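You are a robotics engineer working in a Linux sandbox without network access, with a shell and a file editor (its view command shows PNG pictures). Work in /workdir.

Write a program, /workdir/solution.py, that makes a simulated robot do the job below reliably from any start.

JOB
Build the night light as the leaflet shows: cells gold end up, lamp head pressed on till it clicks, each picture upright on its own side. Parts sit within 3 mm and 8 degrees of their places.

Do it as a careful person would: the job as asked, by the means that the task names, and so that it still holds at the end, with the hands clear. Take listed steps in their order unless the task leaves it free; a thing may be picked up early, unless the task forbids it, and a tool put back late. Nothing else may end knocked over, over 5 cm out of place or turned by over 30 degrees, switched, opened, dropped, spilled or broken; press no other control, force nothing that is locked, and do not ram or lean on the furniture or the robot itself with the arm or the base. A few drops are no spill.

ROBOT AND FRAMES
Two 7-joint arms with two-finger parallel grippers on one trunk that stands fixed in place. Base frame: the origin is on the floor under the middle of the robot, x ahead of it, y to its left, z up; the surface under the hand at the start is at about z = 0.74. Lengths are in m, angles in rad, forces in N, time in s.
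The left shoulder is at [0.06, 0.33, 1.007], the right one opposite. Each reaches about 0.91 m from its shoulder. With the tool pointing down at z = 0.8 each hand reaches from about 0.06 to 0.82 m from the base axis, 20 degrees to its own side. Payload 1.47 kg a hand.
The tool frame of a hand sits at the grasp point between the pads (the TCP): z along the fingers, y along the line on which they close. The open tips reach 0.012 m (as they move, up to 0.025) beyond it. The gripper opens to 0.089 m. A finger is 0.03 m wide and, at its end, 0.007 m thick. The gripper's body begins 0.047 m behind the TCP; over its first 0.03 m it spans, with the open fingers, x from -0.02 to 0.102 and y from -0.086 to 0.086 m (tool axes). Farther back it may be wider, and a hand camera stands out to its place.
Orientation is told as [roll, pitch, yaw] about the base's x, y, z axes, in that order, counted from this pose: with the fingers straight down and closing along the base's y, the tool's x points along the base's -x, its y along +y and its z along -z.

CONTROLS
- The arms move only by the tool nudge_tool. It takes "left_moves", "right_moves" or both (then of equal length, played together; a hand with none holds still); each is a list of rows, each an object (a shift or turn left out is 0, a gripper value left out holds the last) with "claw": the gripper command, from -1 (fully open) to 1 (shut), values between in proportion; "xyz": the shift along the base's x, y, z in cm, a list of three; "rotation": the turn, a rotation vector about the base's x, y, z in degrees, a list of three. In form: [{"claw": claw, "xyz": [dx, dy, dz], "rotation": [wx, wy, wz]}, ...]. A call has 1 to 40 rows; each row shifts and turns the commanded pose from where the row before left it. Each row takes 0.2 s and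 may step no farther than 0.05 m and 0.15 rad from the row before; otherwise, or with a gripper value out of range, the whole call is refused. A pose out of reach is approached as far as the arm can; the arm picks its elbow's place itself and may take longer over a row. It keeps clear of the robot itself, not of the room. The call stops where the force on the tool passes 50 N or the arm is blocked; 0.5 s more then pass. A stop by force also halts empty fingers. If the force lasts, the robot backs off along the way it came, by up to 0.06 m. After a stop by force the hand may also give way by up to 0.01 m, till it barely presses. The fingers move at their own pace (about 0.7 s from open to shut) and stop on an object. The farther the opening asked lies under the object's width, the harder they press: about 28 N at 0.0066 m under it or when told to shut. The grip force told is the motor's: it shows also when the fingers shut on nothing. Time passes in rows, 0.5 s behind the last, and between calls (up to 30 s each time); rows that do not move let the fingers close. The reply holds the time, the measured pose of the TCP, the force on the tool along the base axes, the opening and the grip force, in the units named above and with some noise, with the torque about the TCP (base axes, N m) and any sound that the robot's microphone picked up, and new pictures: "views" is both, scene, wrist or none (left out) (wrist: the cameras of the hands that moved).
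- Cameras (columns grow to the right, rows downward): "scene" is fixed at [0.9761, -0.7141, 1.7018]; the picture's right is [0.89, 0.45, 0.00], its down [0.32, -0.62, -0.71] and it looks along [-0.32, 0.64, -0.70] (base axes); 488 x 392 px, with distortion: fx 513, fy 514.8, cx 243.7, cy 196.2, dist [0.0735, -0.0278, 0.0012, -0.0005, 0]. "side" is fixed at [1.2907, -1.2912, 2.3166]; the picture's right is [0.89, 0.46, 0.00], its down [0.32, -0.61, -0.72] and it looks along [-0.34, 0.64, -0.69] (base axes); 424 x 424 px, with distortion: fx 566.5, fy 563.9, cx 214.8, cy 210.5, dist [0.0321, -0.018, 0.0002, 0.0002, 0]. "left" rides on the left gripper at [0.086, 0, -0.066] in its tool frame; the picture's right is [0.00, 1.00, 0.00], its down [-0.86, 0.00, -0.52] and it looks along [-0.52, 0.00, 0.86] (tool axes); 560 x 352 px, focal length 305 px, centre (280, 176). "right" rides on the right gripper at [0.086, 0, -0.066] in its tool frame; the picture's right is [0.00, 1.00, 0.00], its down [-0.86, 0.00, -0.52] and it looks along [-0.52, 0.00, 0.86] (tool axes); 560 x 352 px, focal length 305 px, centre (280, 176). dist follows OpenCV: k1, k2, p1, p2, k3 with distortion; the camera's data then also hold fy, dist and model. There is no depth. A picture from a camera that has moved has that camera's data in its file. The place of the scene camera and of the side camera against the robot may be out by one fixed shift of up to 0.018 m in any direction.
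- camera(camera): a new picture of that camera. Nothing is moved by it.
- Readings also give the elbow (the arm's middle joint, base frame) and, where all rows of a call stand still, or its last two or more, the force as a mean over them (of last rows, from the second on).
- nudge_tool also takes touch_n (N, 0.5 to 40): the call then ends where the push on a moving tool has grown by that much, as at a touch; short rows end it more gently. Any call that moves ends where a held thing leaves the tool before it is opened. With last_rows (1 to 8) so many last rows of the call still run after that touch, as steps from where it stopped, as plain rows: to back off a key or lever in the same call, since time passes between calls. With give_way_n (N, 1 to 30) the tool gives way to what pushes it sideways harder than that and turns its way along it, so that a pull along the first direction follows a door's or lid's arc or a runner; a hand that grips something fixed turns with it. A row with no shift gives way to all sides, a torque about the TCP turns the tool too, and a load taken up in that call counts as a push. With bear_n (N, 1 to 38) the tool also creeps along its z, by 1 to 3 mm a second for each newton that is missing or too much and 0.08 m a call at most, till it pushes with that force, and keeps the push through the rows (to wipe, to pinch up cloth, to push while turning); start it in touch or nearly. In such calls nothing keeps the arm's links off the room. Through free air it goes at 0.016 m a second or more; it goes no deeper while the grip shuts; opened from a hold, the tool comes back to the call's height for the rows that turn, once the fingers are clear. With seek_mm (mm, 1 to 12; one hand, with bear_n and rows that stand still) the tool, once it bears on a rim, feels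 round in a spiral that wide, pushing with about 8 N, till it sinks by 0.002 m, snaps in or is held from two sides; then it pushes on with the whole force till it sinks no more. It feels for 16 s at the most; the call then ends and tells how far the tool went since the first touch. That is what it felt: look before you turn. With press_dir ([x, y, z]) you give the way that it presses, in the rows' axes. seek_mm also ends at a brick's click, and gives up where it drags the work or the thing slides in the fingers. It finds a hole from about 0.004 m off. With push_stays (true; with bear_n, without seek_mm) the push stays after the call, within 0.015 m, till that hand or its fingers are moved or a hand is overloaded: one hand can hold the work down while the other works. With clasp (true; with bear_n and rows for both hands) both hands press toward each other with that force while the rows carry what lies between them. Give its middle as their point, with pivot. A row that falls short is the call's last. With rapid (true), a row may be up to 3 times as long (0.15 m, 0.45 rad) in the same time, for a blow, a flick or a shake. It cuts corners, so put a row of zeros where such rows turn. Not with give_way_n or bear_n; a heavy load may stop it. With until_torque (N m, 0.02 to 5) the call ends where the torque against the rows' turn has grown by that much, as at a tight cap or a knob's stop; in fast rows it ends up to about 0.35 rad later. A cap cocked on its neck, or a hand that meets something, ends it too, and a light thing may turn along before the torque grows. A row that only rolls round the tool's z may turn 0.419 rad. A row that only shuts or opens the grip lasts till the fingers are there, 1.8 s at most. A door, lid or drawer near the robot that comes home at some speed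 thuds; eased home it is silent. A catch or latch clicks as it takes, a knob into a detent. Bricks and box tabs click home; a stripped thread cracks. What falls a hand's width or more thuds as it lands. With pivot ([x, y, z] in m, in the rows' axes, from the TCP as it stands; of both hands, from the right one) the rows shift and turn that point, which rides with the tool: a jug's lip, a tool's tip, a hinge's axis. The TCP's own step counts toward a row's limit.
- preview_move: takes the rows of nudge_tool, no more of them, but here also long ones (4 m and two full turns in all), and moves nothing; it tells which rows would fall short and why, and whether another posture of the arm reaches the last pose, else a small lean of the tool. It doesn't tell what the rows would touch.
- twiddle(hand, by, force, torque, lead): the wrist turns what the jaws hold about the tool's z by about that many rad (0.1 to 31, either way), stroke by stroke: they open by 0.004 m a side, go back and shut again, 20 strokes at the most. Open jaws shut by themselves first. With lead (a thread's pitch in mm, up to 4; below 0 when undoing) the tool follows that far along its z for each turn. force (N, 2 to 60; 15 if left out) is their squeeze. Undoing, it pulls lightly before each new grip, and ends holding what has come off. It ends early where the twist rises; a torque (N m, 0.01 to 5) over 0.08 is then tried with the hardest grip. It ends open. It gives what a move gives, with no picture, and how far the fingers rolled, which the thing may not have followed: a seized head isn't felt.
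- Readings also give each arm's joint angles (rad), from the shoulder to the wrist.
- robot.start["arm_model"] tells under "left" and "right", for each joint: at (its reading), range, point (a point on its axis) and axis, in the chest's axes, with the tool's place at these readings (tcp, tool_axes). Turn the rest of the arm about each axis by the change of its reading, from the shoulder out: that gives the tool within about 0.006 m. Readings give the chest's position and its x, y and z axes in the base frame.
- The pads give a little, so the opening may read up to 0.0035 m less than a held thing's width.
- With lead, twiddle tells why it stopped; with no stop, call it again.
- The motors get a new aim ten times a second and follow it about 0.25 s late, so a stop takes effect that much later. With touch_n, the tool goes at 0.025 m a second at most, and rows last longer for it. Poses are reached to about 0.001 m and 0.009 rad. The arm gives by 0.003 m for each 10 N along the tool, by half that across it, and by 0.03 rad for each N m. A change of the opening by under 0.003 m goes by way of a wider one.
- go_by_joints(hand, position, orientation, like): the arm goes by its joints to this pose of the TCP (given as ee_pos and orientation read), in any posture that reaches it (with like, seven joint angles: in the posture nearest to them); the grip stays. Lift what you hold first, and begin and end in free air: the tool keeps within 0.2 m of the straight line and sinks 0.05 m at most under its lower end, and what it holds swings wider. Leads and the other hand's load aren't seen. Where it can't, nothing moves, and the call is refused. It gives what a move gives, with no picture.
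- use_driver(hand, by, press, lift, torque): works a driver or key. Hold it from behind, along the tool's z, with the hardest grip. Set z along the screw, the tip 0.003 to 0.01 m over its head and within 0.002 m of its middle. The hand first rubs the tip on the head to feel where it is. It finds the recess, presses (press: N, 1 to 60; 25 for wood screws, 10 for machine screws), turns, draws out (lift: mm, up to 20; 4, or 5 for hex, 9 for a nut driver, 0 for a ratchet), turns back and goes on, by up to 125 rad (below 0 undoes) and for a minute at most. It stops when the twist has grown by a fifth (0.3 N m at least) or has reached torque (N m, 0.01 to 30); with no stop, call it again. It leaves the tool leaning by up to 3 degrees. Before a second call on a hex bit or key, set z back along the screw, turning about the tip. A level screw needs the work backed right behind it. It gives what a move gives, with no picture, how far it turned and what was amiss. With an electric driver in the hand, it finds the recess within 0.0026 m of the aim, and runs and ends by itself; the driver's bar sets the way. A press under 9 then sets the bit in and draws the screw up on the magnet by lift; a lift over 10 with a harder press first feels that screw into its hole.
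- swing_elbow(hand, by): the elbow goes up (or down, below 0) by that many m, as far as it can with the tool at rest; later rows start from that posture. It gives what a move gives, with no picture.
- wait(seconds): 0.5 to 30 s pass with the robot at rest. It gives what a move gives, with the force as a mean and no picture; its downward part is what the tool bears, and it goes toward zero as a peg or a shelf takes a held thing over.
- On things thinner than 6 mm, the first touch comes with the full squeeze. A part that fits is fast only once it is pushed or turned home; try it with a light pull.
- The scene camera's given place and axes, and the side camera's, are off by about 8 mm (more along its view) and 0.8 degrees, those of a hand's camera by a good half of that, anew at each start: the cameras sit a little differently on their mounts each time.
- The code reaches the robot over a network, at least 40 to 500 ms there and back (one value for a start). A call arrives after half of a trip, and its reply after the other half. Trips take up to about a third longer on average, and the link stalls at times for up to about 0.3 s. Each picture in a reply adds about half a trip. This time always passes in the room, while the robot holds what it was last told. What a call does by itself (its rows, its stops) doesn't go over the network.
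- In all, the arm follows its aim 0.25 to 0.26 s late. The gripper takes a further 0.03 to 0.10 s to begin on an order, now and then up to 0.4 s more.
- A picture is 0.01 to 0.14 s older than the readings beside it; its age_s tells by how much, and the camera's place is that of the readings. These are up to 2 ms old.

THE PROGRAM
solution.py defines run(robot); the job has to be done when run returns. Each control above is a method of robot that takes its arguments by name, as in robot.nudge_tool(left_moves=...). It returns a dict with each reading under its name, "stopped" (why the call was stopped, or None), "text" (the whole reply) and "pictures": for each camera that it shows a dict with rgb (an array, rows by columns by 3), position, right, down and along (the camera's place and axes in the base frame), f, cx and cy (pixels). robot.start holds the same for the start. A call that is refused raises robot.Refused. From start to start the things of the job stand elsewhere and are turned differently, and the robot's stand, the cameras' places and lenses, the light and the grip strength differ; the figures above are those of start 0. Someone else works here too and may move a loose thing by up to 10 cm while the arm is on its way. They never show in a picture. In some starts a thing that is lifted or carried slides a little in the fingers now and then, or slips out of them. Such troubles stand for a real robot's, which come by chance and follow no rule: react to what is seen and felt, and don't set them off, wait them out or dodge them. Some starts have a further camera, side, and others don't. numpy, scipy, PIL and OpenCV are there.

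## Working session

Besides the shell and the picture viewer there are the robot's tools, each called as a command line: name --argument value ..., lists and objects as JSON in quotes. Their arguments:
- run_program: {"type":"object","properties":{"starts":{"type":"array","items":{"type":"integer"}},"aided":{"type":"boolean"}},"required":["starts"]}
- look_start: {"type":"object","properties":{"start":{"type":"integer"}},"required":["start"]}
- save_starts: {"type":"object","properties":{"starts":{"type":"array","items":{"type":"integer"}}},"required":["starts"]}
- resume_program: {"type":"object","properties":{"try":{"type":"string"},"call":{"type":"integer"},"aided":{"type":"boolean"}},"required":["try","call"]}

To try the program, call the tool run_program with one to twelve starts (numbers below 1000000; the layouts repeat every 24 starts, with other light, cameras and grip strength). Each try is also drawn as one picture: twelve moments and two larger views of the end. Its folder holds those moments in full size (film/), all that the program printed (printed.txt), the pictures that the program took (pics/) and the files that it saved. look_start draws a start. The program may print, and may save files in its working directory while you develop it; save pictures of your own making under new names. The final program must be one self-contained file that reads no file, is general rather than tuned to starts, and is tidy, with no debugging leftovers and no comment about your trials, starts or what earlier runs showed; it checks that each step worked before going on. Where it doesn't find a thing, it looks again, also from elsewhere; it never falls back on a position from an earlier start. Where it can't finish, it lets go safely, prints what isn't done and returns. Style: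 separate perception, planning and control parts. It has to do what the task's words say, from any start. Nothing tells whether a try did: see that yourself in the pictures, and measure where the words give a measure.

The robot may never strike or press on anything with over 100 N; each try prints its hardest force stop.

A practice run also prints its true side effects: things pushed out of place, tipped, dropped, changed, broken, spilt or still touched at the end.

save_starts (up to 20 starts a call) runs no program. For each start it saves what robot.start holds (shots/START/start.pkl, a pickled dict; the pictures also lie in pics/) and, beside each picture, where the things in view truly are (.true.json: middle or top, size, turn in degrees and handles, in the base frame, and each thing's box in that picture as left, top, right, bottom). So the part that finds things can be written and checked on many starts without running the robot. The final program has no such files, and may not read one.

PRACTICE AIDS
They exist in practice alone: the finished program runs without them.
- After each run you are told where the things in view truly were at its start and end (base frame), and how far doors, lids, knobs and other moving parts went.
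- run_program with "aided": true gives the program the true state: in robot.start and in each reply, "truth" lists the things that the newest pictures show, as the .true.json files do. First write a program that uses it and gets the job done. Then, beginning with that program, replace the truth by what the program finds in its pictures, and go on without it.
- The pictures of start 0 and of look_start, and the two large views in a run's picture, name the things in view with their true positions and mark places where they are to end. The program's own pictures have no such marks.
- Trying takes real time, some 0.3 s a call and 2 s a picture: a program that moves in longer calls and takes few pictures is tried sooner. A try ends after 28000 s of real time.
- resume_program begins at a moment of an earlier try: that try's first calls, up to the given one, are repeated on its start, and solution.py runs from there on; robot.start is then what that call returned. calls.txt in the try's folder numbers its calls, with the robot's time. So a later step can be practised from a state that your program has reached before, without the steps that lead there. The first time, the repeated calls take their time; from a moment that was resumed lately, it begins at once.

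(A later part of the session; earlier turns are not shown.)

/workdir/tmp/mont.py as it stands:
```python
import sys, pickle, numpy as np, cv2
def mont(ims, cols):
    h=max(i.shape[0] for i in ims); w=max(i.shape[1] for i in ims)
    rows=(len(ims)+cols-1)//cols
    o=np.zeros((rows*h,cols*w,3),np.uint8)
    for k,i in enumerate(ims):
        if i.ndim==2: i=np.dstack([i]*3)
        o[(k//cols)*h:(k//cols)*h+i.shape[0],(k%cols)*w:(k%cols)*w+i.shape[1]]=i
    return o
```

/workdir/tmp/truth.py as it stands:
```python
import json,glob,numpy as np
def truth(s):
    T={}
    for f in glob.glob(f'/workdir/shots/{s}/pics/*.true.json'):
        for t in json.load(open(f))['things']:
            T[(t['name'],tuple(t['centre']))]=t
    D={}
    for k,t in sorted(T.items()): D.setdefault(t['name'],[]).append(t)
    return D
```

```bash
cd /workdir; cat src/e_z_next.py; cat tmp/harness.py; cat build.sh; cat tmp/stress3.py; cat tmp/dry.py
```

```text
# ----------------------------------------------------------------------------
# Planning: the next move
# ----------------------------------------------------------------------------

NO_PLAN = np.inf, None


class Planner:
    """Decides which part goes where next, and by which hand and grasp. A plan is a cost and a Move or a Drag."""

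    def __init__(self, kit, hands):
        self.kit, self.hands = kit, hands
        self.tried = []     # points at which a part was missed, pressed on or laid down

    def obstacles(self, but=None):
        return Obstacles(self.kit.at_rest(but))

    def fit_for(self, part, holder):
        return (FITS if holder is self.kit.base else HOLDER_FITS)[part.kind]

    def short_for(self, grasp, holder):
        """How far over its seat a part is let go."""
        return grasp.short if holder is self.kit.base else 0

    def times_tried(self, point):
        return sum(norm(point - other) < 0.02 for other in self.tried)

    def remoteness(self, point):
        """How far a point is from where the nearer arm works best."""
        return abs(min(norm((point - hand.arm.shoulder)[:2]) for hand in self.hands) - 0.53)

    # Moves from one place to another

    def stance(self, hand, obstacles, grasp, part, holder, poses, affordable=np.inf):
        """Of the poses on a holder (or on the table) the best to bring a part to with a grasp: its cost and index."""
        if holder is None:
            return best_stance(hand.arm, obstacles, grasp, poses, APPROACH, affordable)
        fit, short = self.fit_for(part, holder), self.short_for(grasp, holder)
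        if short > 0.9 * (fit.entry - fit.safe):
            return NO_PLAN
        poses = shifted(holder.pose @ poses, Z * short)
        return best_stance(hand.arm, obstacles, grasp, poses, fit.hover - short, affordable)

    def plan(self, part, grasps, goals, best=NO_PLAN):
        """The cheapest plan that brings a part to a goal (a holder, poses on it, a cost); best if none is cheaper."""
        obstacles, turns = self.obstacles(part), symmetries(part.shape)
        for grasp, hand in itertools.product(sorted(grasps, key=lambda grasp: grasp.cost), self.hands):
            cost = grasp.cost + 0.08 * (not hand.active)
            pick, k = best_stance(hand.arm, obstacles, grasp, part.pose @ turns, APPROACH, best[0] - cost)
            if k is None:
                continue
            cost += pick * (1 + self.times_tried((part.pose @ turns[k] @ grasp.local)[:3, 3]))
            for holder, poses, extra in goals:
                if cost + extra < best[0]:
                    put, n = self.stance(hand, obstacles, grasp, part, holder, poses, best[0] - cost - extra)
                    if cost + put + extra < best[0]:
                        best = cost + put + extra, Move(part, turns[k], hand, grasp, holder, poses[n])
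        return best

    def plan_fitting(self, part, place):
        goals = [(self.kit.base, place @ symmetries(part.shape), 0)]
        best = self.plan(part, grasps_for(part.kind), goals)
        if best[0] > BRUSHING and part.parent is None and part.kind in ("post", "panel", "frame"):
            return self.plan(part, rescue_grasps_for(part.kind), goals, best)
        return best

    def plan_pressing(self, part):
        """The hand and the tool pose with which shut fingers touch a part to press it home; None if no hand can."""
        obstacles, point, options = self.obstacles(part), PRESS_POINTS[part.kind], []
        poses = part.pose @ symmetries(part.shape)
        heights = poses[:, 2] @ np.r_[point * MM, 1]
        poses = poses[heights > heights.max() - MM]
        for tilt, heading, hand in itertools.product((0, 12, 24, 35), (0, 90, 180, 270), self.hands):
            grasp = Grasp(point, 0, 0, 0, heading, tilt)
            cost, k = best_stance(hand.arm, obstacles, grasp, poses, 0.02, np.inf)
            if k is not None:
                options.append((cost + grasp.cost + 0.1 * (not hand.active), (hand, poses[k] @ grasp.local)))
        return cheapest(options)[1]

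    def lift_for(self, hand, up):
        """How far the part just gripped has to be lifted along up to be clear of everything."""
        obstacles, body, least = self.obstacles(), hand.body(), FITS[hand.held.kind].lift
        for lift in np.arange(least, 0.13, 0.015):
            T = shifted(hand.tool, up * lift)
            if hand.arm.strain(T) < 3 and obstacles.clearance(placed(body, T), table=False) > 3 * MM:
                return lift
        return least

    # Stopovers, for a part that has to be gripped anew

    def holder_goals(self, part, holders):
        """The vacant places of a part in those holders, as goals."""
        goals = []
        for holder in holders:
            places = [T @ symmetries(part.shape) for owner, T in self.kit.places_of(part)
                      if owner is holder and (part.parent is not holder or norm((T - part.local)[:3, 3]) > MM)]
            if places:
                goals.append((holder, np.concatenate(places), 0 if holder is self.kit.base else 0.5))
        return goals

    def outlook(self, part):
        """A function that tells, for poses of a part on the table, what it costs to get it from there into a holder."""
        obstacles, ways = self.obstacles(part), []
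        goals = self.holder_goals(part, (self.kit.base, self.kit.tray, self.kit.rack))
        for grasp, hand in itertools.product(grasps_for(part.kind) + rescue_grasps_for(part.kind), self.hands):
            costs = [self.stance(hand, obstacles, grasp, part, holder, poses, NO_OUTLOOK - grasp.cost)[0] + extra
                     for holder, poses, extra in goals]
            ways.append((grasp.cost + min(costs, default=np.inf), hand, grasp))

        def cost_from(poses):
            best = NO_OUTLOOK
            for cost, hand, grasp in sorted(ways, key=lambda way: way[0]):
                if cost < best:
                    best = min(best, cost + best_stance(hand.arm, obstacles, grasp, poses, APPROACH, best - cost)[0])
            return best

        return cost_from

    def standing_goals(self, part, obstacles, outlook):
        shape, goals = part.shape, []
        yaws = np.array([upright(0, 0, 0, yaw) for yaw in np.arange(24) * np.pi / 12])
        for spot in free_spots(obstacles, self.kit.area, norm(shape.surface[:, :2]).max() + 0.02):
            cost = outlook(shifted(yaws, spot)) + 2 * self.remoteness(spot) + self.times_tried(spot)
            goals.append((None, shifted(yaws, spot), cost))
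            if part.kind == "roof":     # let go at this slant, it drops on its foot
                slanted = on_table(shape, pose(rotation=turn(Y * np.radians(55))) @ pose(-shape.middle))
                goals.append((None, shifted(yaws @ slanted, spot * (1, 1, 0)), cost + 3))
        return goals

    def lying_goals(self, part, obstacles, outlook):
        goals = []
        for spot, heading in itertools.product(free_spots(obstacles, self.kit.area, 0.04), np.arange(12) * np.pi / 6):
            flat, tipped = lying_poses(part, spot, heading)
            room = obstacles.clearance(part.shape.at(flat[0]), 0.04, table=False)
            if room > 0.012:
                cost = 1 + outlook(flat) + 4 * self.remoteness(spot) + (0.04 - room) / 0.02 + 2 * self.times_tried(spot)
                goals.append((None, flat, cost))
                if len(tipped):
                    goals.append((None, tipped, cost + 2))
        return goals

    def table_goals(self, part, outlook):
        """Poses on the table at which a part can be set down, as goals."""
        obstacles, goals = self.obstacles(part), []
        if part.kind not in ("post", "panel"):
            goals += self.standing_goals(part, obstacles, outlook)
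        if part.kind not in ("frame", "roof"):
            goals += self.lying_goals(part, obstacles, outlook)
        return sorted(goals, key=lambda goal: goal[2])

    def plan_setting_down(self, hand):
        """The holder (None for the table) and the pose to which the held part can be brought; None if there is none."""
        part, obstacles, options = hand.held, self.obstacles(), []
        goals = self.holder_goals(part, (self.kit.tray, self.kit.rack)) + self.table_goals(part, self.outlook(part))
        for holder, poses, extra in goals:
            cost, k = self.stance(hand, obstacles, hand.grasp, part, holder, poses)
            if k is not None:
                options.append((cost + extra, (holder, poses[k])))
        return cheapest(options)[1]

    # Drags, for a part that can't be gripped where it is

    def stroke(self, part, obstacles, point, shift):
        """The Drag with which shut fingers, pressed on a point of a part, go by that shift; None if no hand can."""
        poses = np.array([upright(*point, yaw) for yaw in np.arange(12) * np.pi / 6])
        for tilt, hand in itertools.product((0, 20, 40), self.hands):
            grasp = Grasp((0, 0, FINGER * np.sin(np.radians(tilt))), 0, 0, 0, 0, tilt)
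            for start in poses @ grasp.local:
                way = np.array([shifted(start, shift * share) for share in (0, 1, 0.5, 0.25, 0.75)])
                in_reach = hand.arm.strain(shifted(way, Z * 0.02)).max() < 2
                if in_reach and all(crowding(obstacles, grasp, T) < 3 for T in way):
                    return Drag(part, hand, start, shift)
        return None

    def freeing_drag(self, part, outlook):
        """A Drag that brings a lying part to where it can be gripped, or at least towards more room; or None."""
        obstacles, surface, middle = self.obstacles(part), apply(part.pose, part.shape.surface), part.middle
        if part.parent or np.ptp(surface[:, 2]) > 75 * MM:
            return None
        lying = on_table(part.shape, levelled(part.pose, part.shape.middle)) @ symmetries(part.shape)
        here, *others = [(outlook(shifted(lying, shift)) + 25 * self.remoteness(middle + shift) - 100 * room, shift)
                         for shift, room in drag_shifts(part, self.kit.known(but=part), self.kit.area)]
        better = sorted((option for option in others if option[0] < here[0] - 0.2), key=lambda option: option[0])
        for (_, shift), (ahead, aside) in itertools.product(better[:20], DRAG_POINTS):
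            point = middle + (ahead * unit(shift) + aside * np.cross(Z, unit(shift))) * MM
            under = surface[norm((surface - point)[:, :2]) < 6 * MM]
            if len(under) and (drag := self.stroke(part, obstacles, np.r_[point[:2], under[:, 2].max()], shift)):
                return drag
        return None

    def righting_drag(self, part):
        """For a part that stands askew in its place on the base, the Drag that draws its top back; else None."""
        top = PRESS_POINTS[part.kind] * MM
        for holder, place in self.kit.places_of(part):
            seated, point = holder.pose @ place, apply(part.pose, top)
            shift = (apply(seated, top) - point) * (1, 1, 0)
            askew = norm((seated - part.pose)[:3, 3]) < 5 * MM and 2 * MM < norm(shift) < 18 * MM
            if holder is self.kit.base and askew and self.times_tried(point) < 2:
                return self.stroke(part, self.obstacles(part), point, shift)
        return None

    # The choice

    def plan_detour(self, part, best):
        """For a part that can't well be fitted from where it is: a stopover, or else a drag, or else best."""
        grasps = grasps_for(part.kind) + rescue_grasps_for(part.kind)
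        best = self.plan(part, grasps, self.holder_goals(part, (self.kit.tray, self.kit.rack)), best)
        if best[0] < BRUSHING:
            return best
        outlook = self.outlook(part)
        best = self.plan(part, grasps, self.table_goals(part, outlook), best)
        drag = self.freeing_drag(part, outlook) if best[0] > BRUSHING else None
        return (BRUSHING, drag) if drag else best

    def share_out(self, parts):
        """A plan for each part of a step, with the step's places shared out so that all are easy to reach."""
        plans = [[self.plan_fitting(part, T) for holder, T in self.kit.places_of(part) if holder is self.kit.base]
                 or [NO_PLAN] for part in parts]
        orders = list(itertools.permutations(range(min(map(len, plans))), len(parts))) or [[0] * len(parts)]
        shares = ([own[k] for own, k in zip(plans, order)] for order in orders)
        return min(shares, key=lambda share: sum(min(cost, 50) for cost, _ in share))

    def choose(self, parts, stopover=False):
        """The next move with the parts of a step, or None: the hardest of those that go well, fallen parts first."""
        for part in parts:
            if not stopover and (drag := self.righting_drag(part)):
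                return drag
        plans = []
        for part, (cost, move) in zip(parts, self.share_out(parts)):
            if cost > BRUSHING or stopover:
                cost, move = self.plan_detour(part, (cost + BRUSHING * stopover, move))
            if move:
                plans.append(((cost < BRUSHING, part.parent is None, cost), move))
        log("cost", max([plan[0] for plan in plans], default=[99])[-1])
        return max(plans, key=lambda plan: plan[0], default=NO_PLAN)[1]


def cheapest(options):
    return min(options, key=lambda option: option[0], default=NO_PLAN)

# ---- development harness ----
import pickle, sys, time, traceback
np.set_printoptions(precision=2, suppress=True, linewidth=200)
LOG = open('log.txt', 'w'); T0 = time.time(); SHOWN = []
def fmt(a):
    if isinstance(a, (float, np.floating)): return f'{a:.4g}'
    if isinstance(a, (tuple, list)): return '(' + ' '.join(map(fmt, a)) + ')'
    if isinstance(a, np.ndarray) and a.size and np.abs(a).max() < 1.3 and a.shape == (3,): return np.array2string(a, precision=4)
    return str(a)
NOTED = []
def log(*a):
    LOG.write(' '.join(map(fmt, a)) + '\n'); LOG.flush()
    if a[0] in ('SETBACK', '  MISS') and (a[0] == '  MISS' or str(a[1]) not in NOTED[-1:]): NOTED.append(str(a[1]) if len(a) > 1 else 'miss')
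_init = View.__init__
def _keep(self, picture, camera, gap, load=()): _init(self, picture, camera, gap, load); self.picture, self.gap = picture, gap
View.__init__ = _keep
STATES = open('states.seq', 'wb')
def show(job, view, name, s=1.6):
    hand = [h for h in job.hands if h.camera is view.camera][0]; T = job.kit.things
    pickle.dump(dict(name=name, pic=view.picture, err=hand.camera.error.copy(), gap=view.gap, tool=view.tool, hand=hand.name,
        things=[(t.name, t.pose, T.index(t.parent) if t.parent in T else 'hand' if t.parent else None) for t in T]), STATES); STATES.flush()
    im = cv2.resize((255 * (np.clip(view.image[:, :, ::-1], 0, 255) / 255.) ** .65).astype(np.uint8), None, fx=s, fy=s, interpolation=cv2.INTER_CUBIC)
    for t in job.kit.known():
        P, n = job.eyes.edges(view, t, False); sh, st = job.eyes.measure(view, P, n, 2)
        for p, a, b in zip(view.project(P), sh, st): cv2.circle(im, tuple((((p + .5) * s - .5) * 8).round().astype(int).tolist()), 8, (0, 255, 0) if abs(a) < 1.1 and b > .04 else (0, 0, 255), -1, cv2.LINE_AA, 3)
    SHOWN.append(name); cv2.imwrite(f'o{len(SHOWN):03d}_{name}.jpg', im, [cv2.IMWRITE_JPEG_QUALITY, 90]); log('   shown', len(SHOWN), name)
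class Spy:
    def __init__(self, robot): self.r = robot; self.start = robot.start; self.Refused = robot.Refused; self.n = 0; self.rec = open('replies.pkl', 'wb'); pickle.dump(('start', {}, robot.start), self.rec)
    def __getattr__(self, k):
        def call(**kw):
            r = getattr(self.r, k)(**kw); self.n += 1; self.last = r
            pickle.dump((k, kw, r), self.rec); self.rec.flush()
            h = next((h for h in HANDS if h + '_moves' in kw), kw.get('hand'))
            if h and h + '_ee_pos' in r:
                rows = kw.get(h + '_moves', []); d = np.sum([x.get('xyz', [0, 0, 0]) for x in rows] + [[0, 0, 0]], 0) * 10
                o = {a: b for a, b in kw.items() if not a.endswith('_moves')} if k == 'nudge_tool' else f"{k} e{np.round((np.array(r[h + '_ee_pos']) - kw.get('position', 0)) * 1000, 1)} q{np.round(r[h + '_joint angles'], 2)}"
                extra = [l[:110] for l in r['text'].split('\n') if l and not l.startswith(('t:', 'left_', 'right_', 'chest', 'stopped')) and 'joints allow' not in l]
                log(f'      #{self.n} {h[0]} {len(rows)}r', np.round(d, 1), [x['claw'] for x in rows if 'claw' in x] or '', o or '', '->', (np.array(r[h + '_ee_pos']) * 1000).round(1), 'F', np.round(r.get(h + '_mean force', r[h + '_ft_force']), 1), 'g', r[h + '_finger_gap'], (r['stopped'] or '')[:70], 't', r['t'], ' / '.join(extra)[:300] if (r['stopped'] or 'heard' in r['text'] or 'reach' in r['text'] or 'seek_mm' in kw) else '')
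            return r
        return call
def truth_log(job, name):
    log('time', time.time() - T0, job.robot.last['t'])
    for t in job.robot.last.get('truth') or []:
        if name in t['name']: log('   truth', t['name'], np.array(t['centre']), t.get('yaw'), t.get('tilt'), t.get('foot_top_z'))
def save_job(job, tag):
    T = job.kit.things
    pickle.dump(dict(tag=tag, call=job.robot.n, cams=[h.camera.error.copy() for h in job.hands], bias=[h.bias.copy() for h in job.hands], area=job.kit.area,
        active=[h.active for h in job.hands], things=[(t.name, t.local, T.index(t.parent) if t.parent in T else None, t.last_seen) for t in T]), JOBS); JOBS.flush()
JOBS = open('jobs.seq', 'wb')
_advance = Job.advance
def _adv(job):
    save_job(job, 'step'); log('STEP call', job.robot.n); return _advance(job)
Job.advance = _adv
_run = run
def run(robot):
    import os
    log('cwd', os.getcwd())
    _run(Spy(robot))
    if NOTED: print('; '.join(NOTED)[:400])
#!/bin/bash
# build.sh [extra files]: concatenates the source into solution.py
cd /workdir; cat src/[a-z]_*.py "$@" > solution.py; python3 -m py_compile solution.py && wc -l solution.py

# ---- deliberate drops, timed like the real ones, to practise the recovery ----
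import zlib
PLAN = {}
_swing, _send, _grip = Hand.swing, Hand.send, Hand.grip
def _plan_grip(hand, part, width):
    ok = _grip(hand, part, width)
    if not PLAN:
        PLAN['rng'] = np.random.default_rng(zlib.crc32(np.array(hand.robot.start['pictures']['scene']['position']).round(3).tobytes()) + SALT)
    rng = PLAN['rng']; PLAN['phase'] = None
    if ok and not getattr(part, 'was_carried', False):
        part.was_carried = True
        if rng.random() < RATE.get(part.kind, 0): PLAN['phase'] = rng.choice(['look', 'rise', 'swing'], p=[.3, .4, .3])
    return ok
def _drop(hand, rows, k):
    part, grip, hand.grip_gap, phase, PLAN['phase'] = hand.held, hand.grip_gap, 0, PLAN['phase'], None
    rows = [dict(r) for r in rows]; rows[k]['claw'] = claw_for(grip + 0.012); before = hand.tool
    _send(hand, rows[:k + 4]); _send(hand, [STILL] * 4)
    log('DROP', part.name, phase, k, len(rows)); NOTED.append(f'DROP {part.kind} {phase}')
    part.pose = shifted(part.pose, (before - hand.tool)[:3, 3] * 0.4)
    part.lose(); _send(hand, [{'claw': 1.0}])
    raise Setback(f'dropped')
def _drop_send(hand, rows, **options):
    if hand.held and PLAN.get('phase') == 'look' and 'views' in options: _drop(hand, rows, 0)
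    if hand.held and PLAN.get('phase') == 'rise' and 'rotation' in rows[0]: _drop(hand, rows, int(PLAN['rng'].integers(len(rows))))
    return _send(hand, rows, **options)
def _drop_swing(hand, target):
    if hand.held and PLAN.get('phase'):
        q1 = hand.arm.posture(target)[0]; qa = hand.arm.posture(hand.tool)[0]
        P = [hand.arm.tool_at(qa + s * (q1 - qa)) for s in np.linspace(0, 1, 200)]
        way = np.cumsum([0] + [max(norm((B - A)[:3, 3]) / 0.025, norm(turn_vector(B[:3, :3] @ A[:3, :3].T)) / 0.12) for A, B in zip(P, P[1:])])
        P = [P[min(i, 199)] for i in np.searchsorted(way, np.arange(0, way[-1] + 1))]
        rows = [{"xyz": ((B - A)[:3, 3] * 100).tolist(), "rotation": np.degrees(turn_vector(B[:3, :3] @ A[:3, :3].T)).tolist()} for A, B in zip(P, P[1:])]
        _drop(hand, rows, int(PLAN['rng'].integers(max(len(rows) * 2 // 3, 1))))
    _swing(hand, target)
Hand.swing, Hand.send, Hand.grip = _drop_swing, _drop_send, _plan_grip
SALT = 0
RATE = dict(cell=0.2, lamp=0.25, post=0.22, panel=0.22, frame=0.3, roof=0.3)
"""kinematic dry run of the whole job with ideal arms and no vision"""
import sys,pickle,glob,time,copy
sys.path.insert(0,'/workdir/tmp')
exec(open('/workdir/tmp/dev.py').read())
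for f in sorted(glob.glob('/workdir/src/[g-z]_*.py')): exec(compile(open(f).read(),f,'exec'))
OUT=[]
def log(*a):
    if a[0]=='cost': OUT.append('%.1f'%a[1])
    if a[0]=='==': OUT[-1]=f"{a[1][:2]}{a[2][0].upper()}{a[3][1]:.0f}{'e' if a[4]>.08 else ''}:"+OUT[-1]
    if a[0]=='SETBACK': OUT.append('<<%s>>'%a[1])
def show(*a): pass
def truth_log(*a): pass
class Mock:
    Refused=KeyError
    def __init__(s,n):
        s.start=pickle.load(open(f'/workdir/shots/{n}/start.pkl','rb')); s.state={k:v for k,v in s.start.items() if k!='pictures'}; s.arms={h:Arm(s.start,h) for h in HANDS}; s.job=None; s.calls=0; s.looks=0
    def get(s,h):
        r,t,y=s.state[h+'_orientation']; return pose(s.state[h+'_ee_pos'],tool_rotation(y,t,r))
    def set(s,h,T):
        s.state[h+'_ee_pos']=T[:3,3]; s.state[h+'_orientation']=tool_angles(T); s.state[h+'_joint angles']=s.arms[h].posture(T)[0]
        if s.arms[h].posture(T)[1]<.002: OUT.append('<<reach %.0f>>'%(s.arms[h].posture(T)[1]*1000))
    def nudge_tool(s,**kw):
        h='left' if 'left_moves' in kw else 'right'; T=s.get(h); s.calls+=1; s.looks+='views' in kw
        hand=s.job.hands[HANDS.index(h)]
        for r in kw[h+'_moves']:
            T=pose(T[:3,3]+np.array(r.get('xyz',[0,0,0]))/100,turn(np.radians(r.get('rotation',[0.,0,0])))@T[:3,:3])
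            if 'claw' in r: s.state[h+'_finger_gap']=max(.0445*(1-r['claw']),s.width if r['claw']==1 else 0)
        if 'touch_n' in kw and hand.held and sum(r['xyz'][2] for r in kw[h+'_moves'])<0 and 'rotation' not in r and s.short==0: T=shifted(T,Z*OVERSHOOT)
        s.set(h,T); return dict(s.state,stopped=None)
    def go_by_joints(s,hand,position,orientation,like):
        s.calls+=1; r,t,y=orientation; s.set(hand,pose(position,tool_rotation(y,t,r))); return dict(s.state,stopped=None)
def dry(n,change=None):
    OUT.clear(); rb=Mock(n); job=rb.job=Job(rb); kit=job.kit; truth=truth_poses(n); E=job.eyes
    if change: change(truth)
    def search(views,thing,c,r):
        thing.pose=([truth[k] for k in truth if getattr(kit,k) is thing]+[upright(3,3,TABLE)])[0]; return 1
    def sort(views):
        P=list(kit.panels.values()); kit.panels=dict(moon=P[0],star=P[1],cat=P[2],cloud=P[3])
        for k,p in kit.panels.items(): p.name=k+' panel'
        OUT.append('views%d/%d'%tuple(sum(v.camera is h.camera for v in views) for h in job.hands))
    E.search=search; E.fit=E.locate=E.find_tab=E.find_grooves=lambda *a,**k:None; E.sort_panels=sort
    E.support=lambda *a:(1,100); E.refit=E.confidence=E.in_hand=E.calibrate=lambda *a:1; E.height_in_place=lambda *a:(0,1)
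    pick=job.pick
    def p2(hand,part,grasp): rb.width=grasp.width; rb.short=grasp.short; pick(hand,part,grasp)
    job.pick=p2; t0=time.time()
    try: job.build()
    except Setback as e: OUT.append('FAIL')
    out=[o for i,o in enumerate(OUT) if i==0 or o!=OUT[i-1] or o[0]!='<']
    print(n,'%.0fs'%(time.time()-t0),rb.calls,rb.looks,' '.join(out),flush=True)
if __name__=='__main__':
    for n in sys.argv[1:]: dry(int(n))
```

save_starts --starts '[151]'

```text
shots/151: start.pkl, pics/000_scene.true.json, pics/000_right.true.json, pics/000_left.true.json, pics/000_side.true.json
```

```bash
cd /workdir; cat tmp/dev.py; ls shots; python3 tmp/dry.py 7
```

```text
import sys,pickle,glob,re,time,os
sys.path.insert(0,'/workdir/tmp')
for f in sorted(glob.glob('/workdir/src/[a-f]_*.py')): exec(compile(open(f).read(),f,'exec'))
from truth import truth
from mont import mont
np.set_printoptions(precision=3,suppress=True,linewidth=170)
def overlay(eyes,view,things,s=2,spots=False,gamma=.65):
    im=cv2.resize((255*(np.clip(view.image[:,:,::-1],0,255)/255.)**gamma).astype(np.uint8),None,fx=s,fy=s,interpolation=cv2.INTER_CUBIC)
    for t in things:
        if t.pose is None: continue
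        P,n=eyes.edges(view,t)
        sh,st=eyes.measure(view,P,n,2)
        for p,a,b in zip(view.project(P),sh,st): cv2.circle(im,tuple((((p+.5)*s-.5)*8).round().astype(int).tolist()),8,(0,255,0) if abs(a)<1.1 and b>.04 else (0,0,255),-1,cv2.LINE_AA,3)
    return im
def truth_poses(s):
    D=truth(s%24); o={}
    def T(t,off=(0,0,0)): return upright(t['centre'][0],t['centre'][1],TABLE,np.radians(t['yaw']))@pose(off)
    for k,n,off in (('base','night light base',(0,.002,0)),('frame','top frame',(0,0,0)),('roof','lantern roof',(0,0,0)),('lamp','lamp head',(0,0,0)),('leaflet','night light leaflet',(0,-.0965,0))):
        if n in D: o[k]=T(D[n][0],off)
    o['rack']=T(D['cat panel'][0],(0,-.02,0))
    c=np.mean([t['centre'] for t in D['battery cell']],0) if 'battery cell' in D else None
    if c is not None: o['tray']=T({'centre':c,'yaw':D['battery cell'][0]['yaw']},(0,.055,0))
    return o
def cam_prior(first): return np.array([.004]*3+[.007]*3+([1e-5,1e-5,.004] if first else [.002,.002,.004]))
def load_survey(s):
    R=pickle.load(open('/workdir/tmp/surv_fit.pkl','rb'))[s]; D=pickle.load(open('/workdir/'+R['file'],'rb'))
    kit=Kit(); eyes=Eyes(kit); cams={h:Camera() for h in HANDS}
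    for k,T in R['poses'].items(): getattr(kit,k).pose=T
    for h in HANDS: cams[h].error=R['cams'][h]; cams[h].calibrated=True
    return kit,eyes,[View(p,cams[h],.0888) for h,p in D['views']]
SURV=[0,3,7,9,12,13,15,17,19,20,23]
def crop(eyes,view,thing,r=.07,size=400,things=None,z=.02):
    c=apply(thing.pose,[0,0,z]); p=view.project(c); d=apply(inverse(view.pose),c)[2]; rp=r/d*view.focal; s=size/2/rp
    M=np.array([[s,0,size/2-s*p[0]],[0,s,size/2-s*p[1]]])
    im=cv2.warpAffine((255*(np.clip(view.image[:,:,::-1],0,255)/255.)**.65).astype(np.uint8),M,(size,size),flags=cv2.INTER_CUBIC)
    for t in ([thing] if things is None else things):
        P,n=eyes.edges(view,t); sh,st=eyes.measure(view,P,n,2)
        for q,a,b in zip(view.project(P),sh,st): cv2.circle(im,tuple(((q*s+M[:,2])*8).round().astype(int).tolist()),8,(0,255,0) if abs(a)<1.1 and b>.04 else (0,0,255),-1,cv2.LINE_AA,3)
    return im
def replies(d):
    f=open(f'/workdir/runs/{d}/replies.pkl','rb'); R=[]
    while True:
        try: R.append(pickle.load(f))
        except EOFError: return R
def states(d):
    if os.path.exists(f'/workdir/runs/{d}/states.pkl'): return pickle.load(open(f'/workdir/runs/{d}/states.pkl','rb'))
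    f=open(f'/workdir/runs/{d}/states.seq','rb'); R=[]
    while True:
        try: R.append(pickle.load(f))
        except EOFError: return R
def restore(S):
    kit=Kit(); eyes=Eyes(kit); cam=Camera(); cam.error=S['err'].copy(); cam.calibrated=True
    mount=Thing('hand',Shape(),S['tool']); held=None
    if S['things'][3][0]=='top frame': kit.things=kit.loose+kit.cells+kit.posts+list(kit.panels.values())
    for t,(name,T,p) in zip(kit.things,S['things']):
        t.attach(None,T); t.name=name
        if name.endswith(' panel'): t.shape=panel_shape(PANEL_COLOURS[name.split()[0]],PANEL_MOTIFS[name.split()[0]])
    for t,(name,T,p) in zip(kit.things,S['things']):
        if p is not None and T is not None:
            P=mount if p=='hand' else kit.things[p]; t.attach(P,inverse(S['tool'] if p=='hand' else S['things'][p][1])@T)
            if p=='hand': held=t
    return kit,eyes,View(S['pic'],cam,S['gap']),held
def zoom(eyes,view,things,box,s=5,dots=True):
    x0,y0,x1,y1=box; M=np.array([[s,0,-s*x0],[0,s,-s*y0]],float)
    im=cv2.warpAffine((255*(np.clip(view.image[:,:,::-1],0,255)/255.)**.55).astype(np.uint8),M,((x1-x0)*s,(y1-y0)*s),flags=cv2.INTER_CUBIC)
    for t in things if dots else []:
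        P,n=eyes.edges(view,t,False); sh,st=eyes.measure(view,P,n,2)
        for q,a,b in zip(view.project(P),sh,st): cv2.circle(im,tuple(((q*s+M[:,2])*8).round().astype(int).tolist()),12,(0,255,0) if abs(a)<1.1 and b>.04 else (0,0,255),-1,cv2.LINE_AA,3)
    return im
def sheet(ims,cols,out='/workdir/tmp/m.png'):
    h=max(i.shape[0] for i in ims); w=max(i.shape[1] for i in ims)
    ims=[np.pad(i,((0,h-i.shape[0]+2),(0,w-i.shape[1]+2),(0,0))) for i in ims]
    while len(ims)%cols: ims.append(np.zeros_like(ims[0]))
    cv2.imwrite(out,np.vstack([np.hstack(ims[i:i+cols]) for i in range(0,len(ims),cols)]))
0
1
10
11
12
13
14
15
151
16
17
18
19
2
20
21
22
23
3
4
5
6
7
8
9
7 6s 264 85 views8/5 ceL-12:0.3 ceL-0:0.6 laL-0:0.0 poL-0:0.0 poL-0:0.0 poL-0:0.0 poL-0:0.0 clR-0:0.2 stR-0:0.1 caR-0:0.1 moR-0:0.1 toR-0:0.0 roR-0:0.0
```

```bash
cd /workdir; ./build.sh tmp/harness.py; cat runs/020_start151/pics/006_left.json; cat tmp/lg.sh; cat tmp/m4.py
```

```text
2456 solution.py
{"position": [0.4381, 0.1465, 1.1701], "right": [-0.4379, -0.8991, -0.0007], "down": [-0.8991, 0.4379, 0.0042], "along": [-0.0036, 0.0026, -1.0], "f": 304.6, "cx": 280.0, "cy": 176.0, "age_s": 0.084}#!/bin/bash
# lg.sh RUN FROM_PATTERN N [extra pattern]: the main lines of a log
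grep -v "^      #" runs/$1/log.txt | sed -n "/$2/,\$p" | grep -E "^(DROP|FAKE|SETBACK|examined|settled|==|placed|gripped|search|  MISS|other.* 0\.[0-4]${4:+|$4})" | uniq | head -$3 | cut -c1-140
import sys,cv2,numpy as np
fs=sys.argv[2:]; cols=int(sys.argv[1])
ims=[cv2.imread(f) for f in fs]
w=1800//cols
ims=[cv2.resize(i,(w,int(i.shape[0]*w/i.shape[1])),interpolation=cv2.INTER_AREA) for i in ims]
h=max(i.shape[0] for i in ims)
ims=[np.pad(i,((0,h-i.shape[0]),(0,0),(0,0))) for i in ims]
while len(ims)%cols: ims.append(np.zeros_like(ims[0]))
cv2.imwrite('/workdir/tmp/m.png',np.vstack([np.hstack(ims[i:i+cols]) for i in range(0,len(ims),cols)]))
```

run_program --starts '[151]'

```text
start 151: the program ran to its end; ended at 771 s after 369 calls; force stops 0; side effects: none; picture: runs/022_start151/film.png
truly, at the start (base frame, m): night light base middle [0.538, -0.01, 0.759], turned -73.0 degrees; battery cell middle [0.588, 0.226, 0.77], turned -101.0 degrees; battery cell middle [0.576, 0.168, 0.77], turned -101.0 degrees; grooved post middle [0.642, 0.215, 0.812], turned -101.0 degrees; grooved post middle [0.63, 0.157, 0.812], turned -101.0 degrees; grooved post middle [0.695, 0.204, 0.812], turned 169.0 degrees; grooved post middle [0.684, 0.146, 0.812], turned -11.0 degrees; cat panel middle [0.639, -0.162, 0.8], turned -88.0 degrees; moon panel middle [0.559, -0.165, 0.8], turned -88.0 degrees; cloud panel middle [0.679, -0.161, 0.8], turned -88.0 degrees; star panel middle [0.599, -0.164, 0.8], turned -88.0 degrees; top frame middle [0.449, 0.192, 0.745], turned -83.0 degrees; lantern roof middle [0.452, -0.192, 0.764], turned -104.0 degrees; lamp head middle [0.399, -0.064, 0.771], turned 124.0 degrees; post holder middle [0.635, 0.185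, 0.749], turned -101.0 degrees; footboard panel middle [0.663, -0.555, 0.779], turned -90.0 degrees
truly, at the end (base frame, m): night light base middle [0.535, -0.008, 0.759], turned -73.0 degrees; battery cell middle [0.535, 0.002, 0.784], turned 106.0 degrees; battery cell middle [0.54, -0.015, 0.784], turned 47.0 degrees; grooved post middle [0.479, 0.025, 0.813], turned -73.0 degrees; grooved post middle [0.569, 0.052, 0.813], turned -163.0 degrees; grooved post middle [0.596, -0.038, 0.813], turned 107.0 degrees; grooved post middle [0.506, -0.065, 0.813], turned 17.0 degrees; cat panel middle [0.492, -0.02, 0.814], turned -74.0 degrees; moon panel middle [0.552, -0.051, 0.814], turned -163.0 degrees; cloud panel middle [0.583, 0.007, 0.814], turned -73.0 degrees; star panel middle [0.525, 0.038, 0.814], turned -163.0 degrees; top frame middle [0.537, -0.008, 0.875], turned -74.0 degrees; lantern roof middle [0.537, -0.007, 0.896], turned -164.0 degrees; lamp head middle [0.538, -0.007, 0.802], turned 141.0 degrees
The night light is built.
miss; miss; miss; miss; the roof slipped out of the fingers
```

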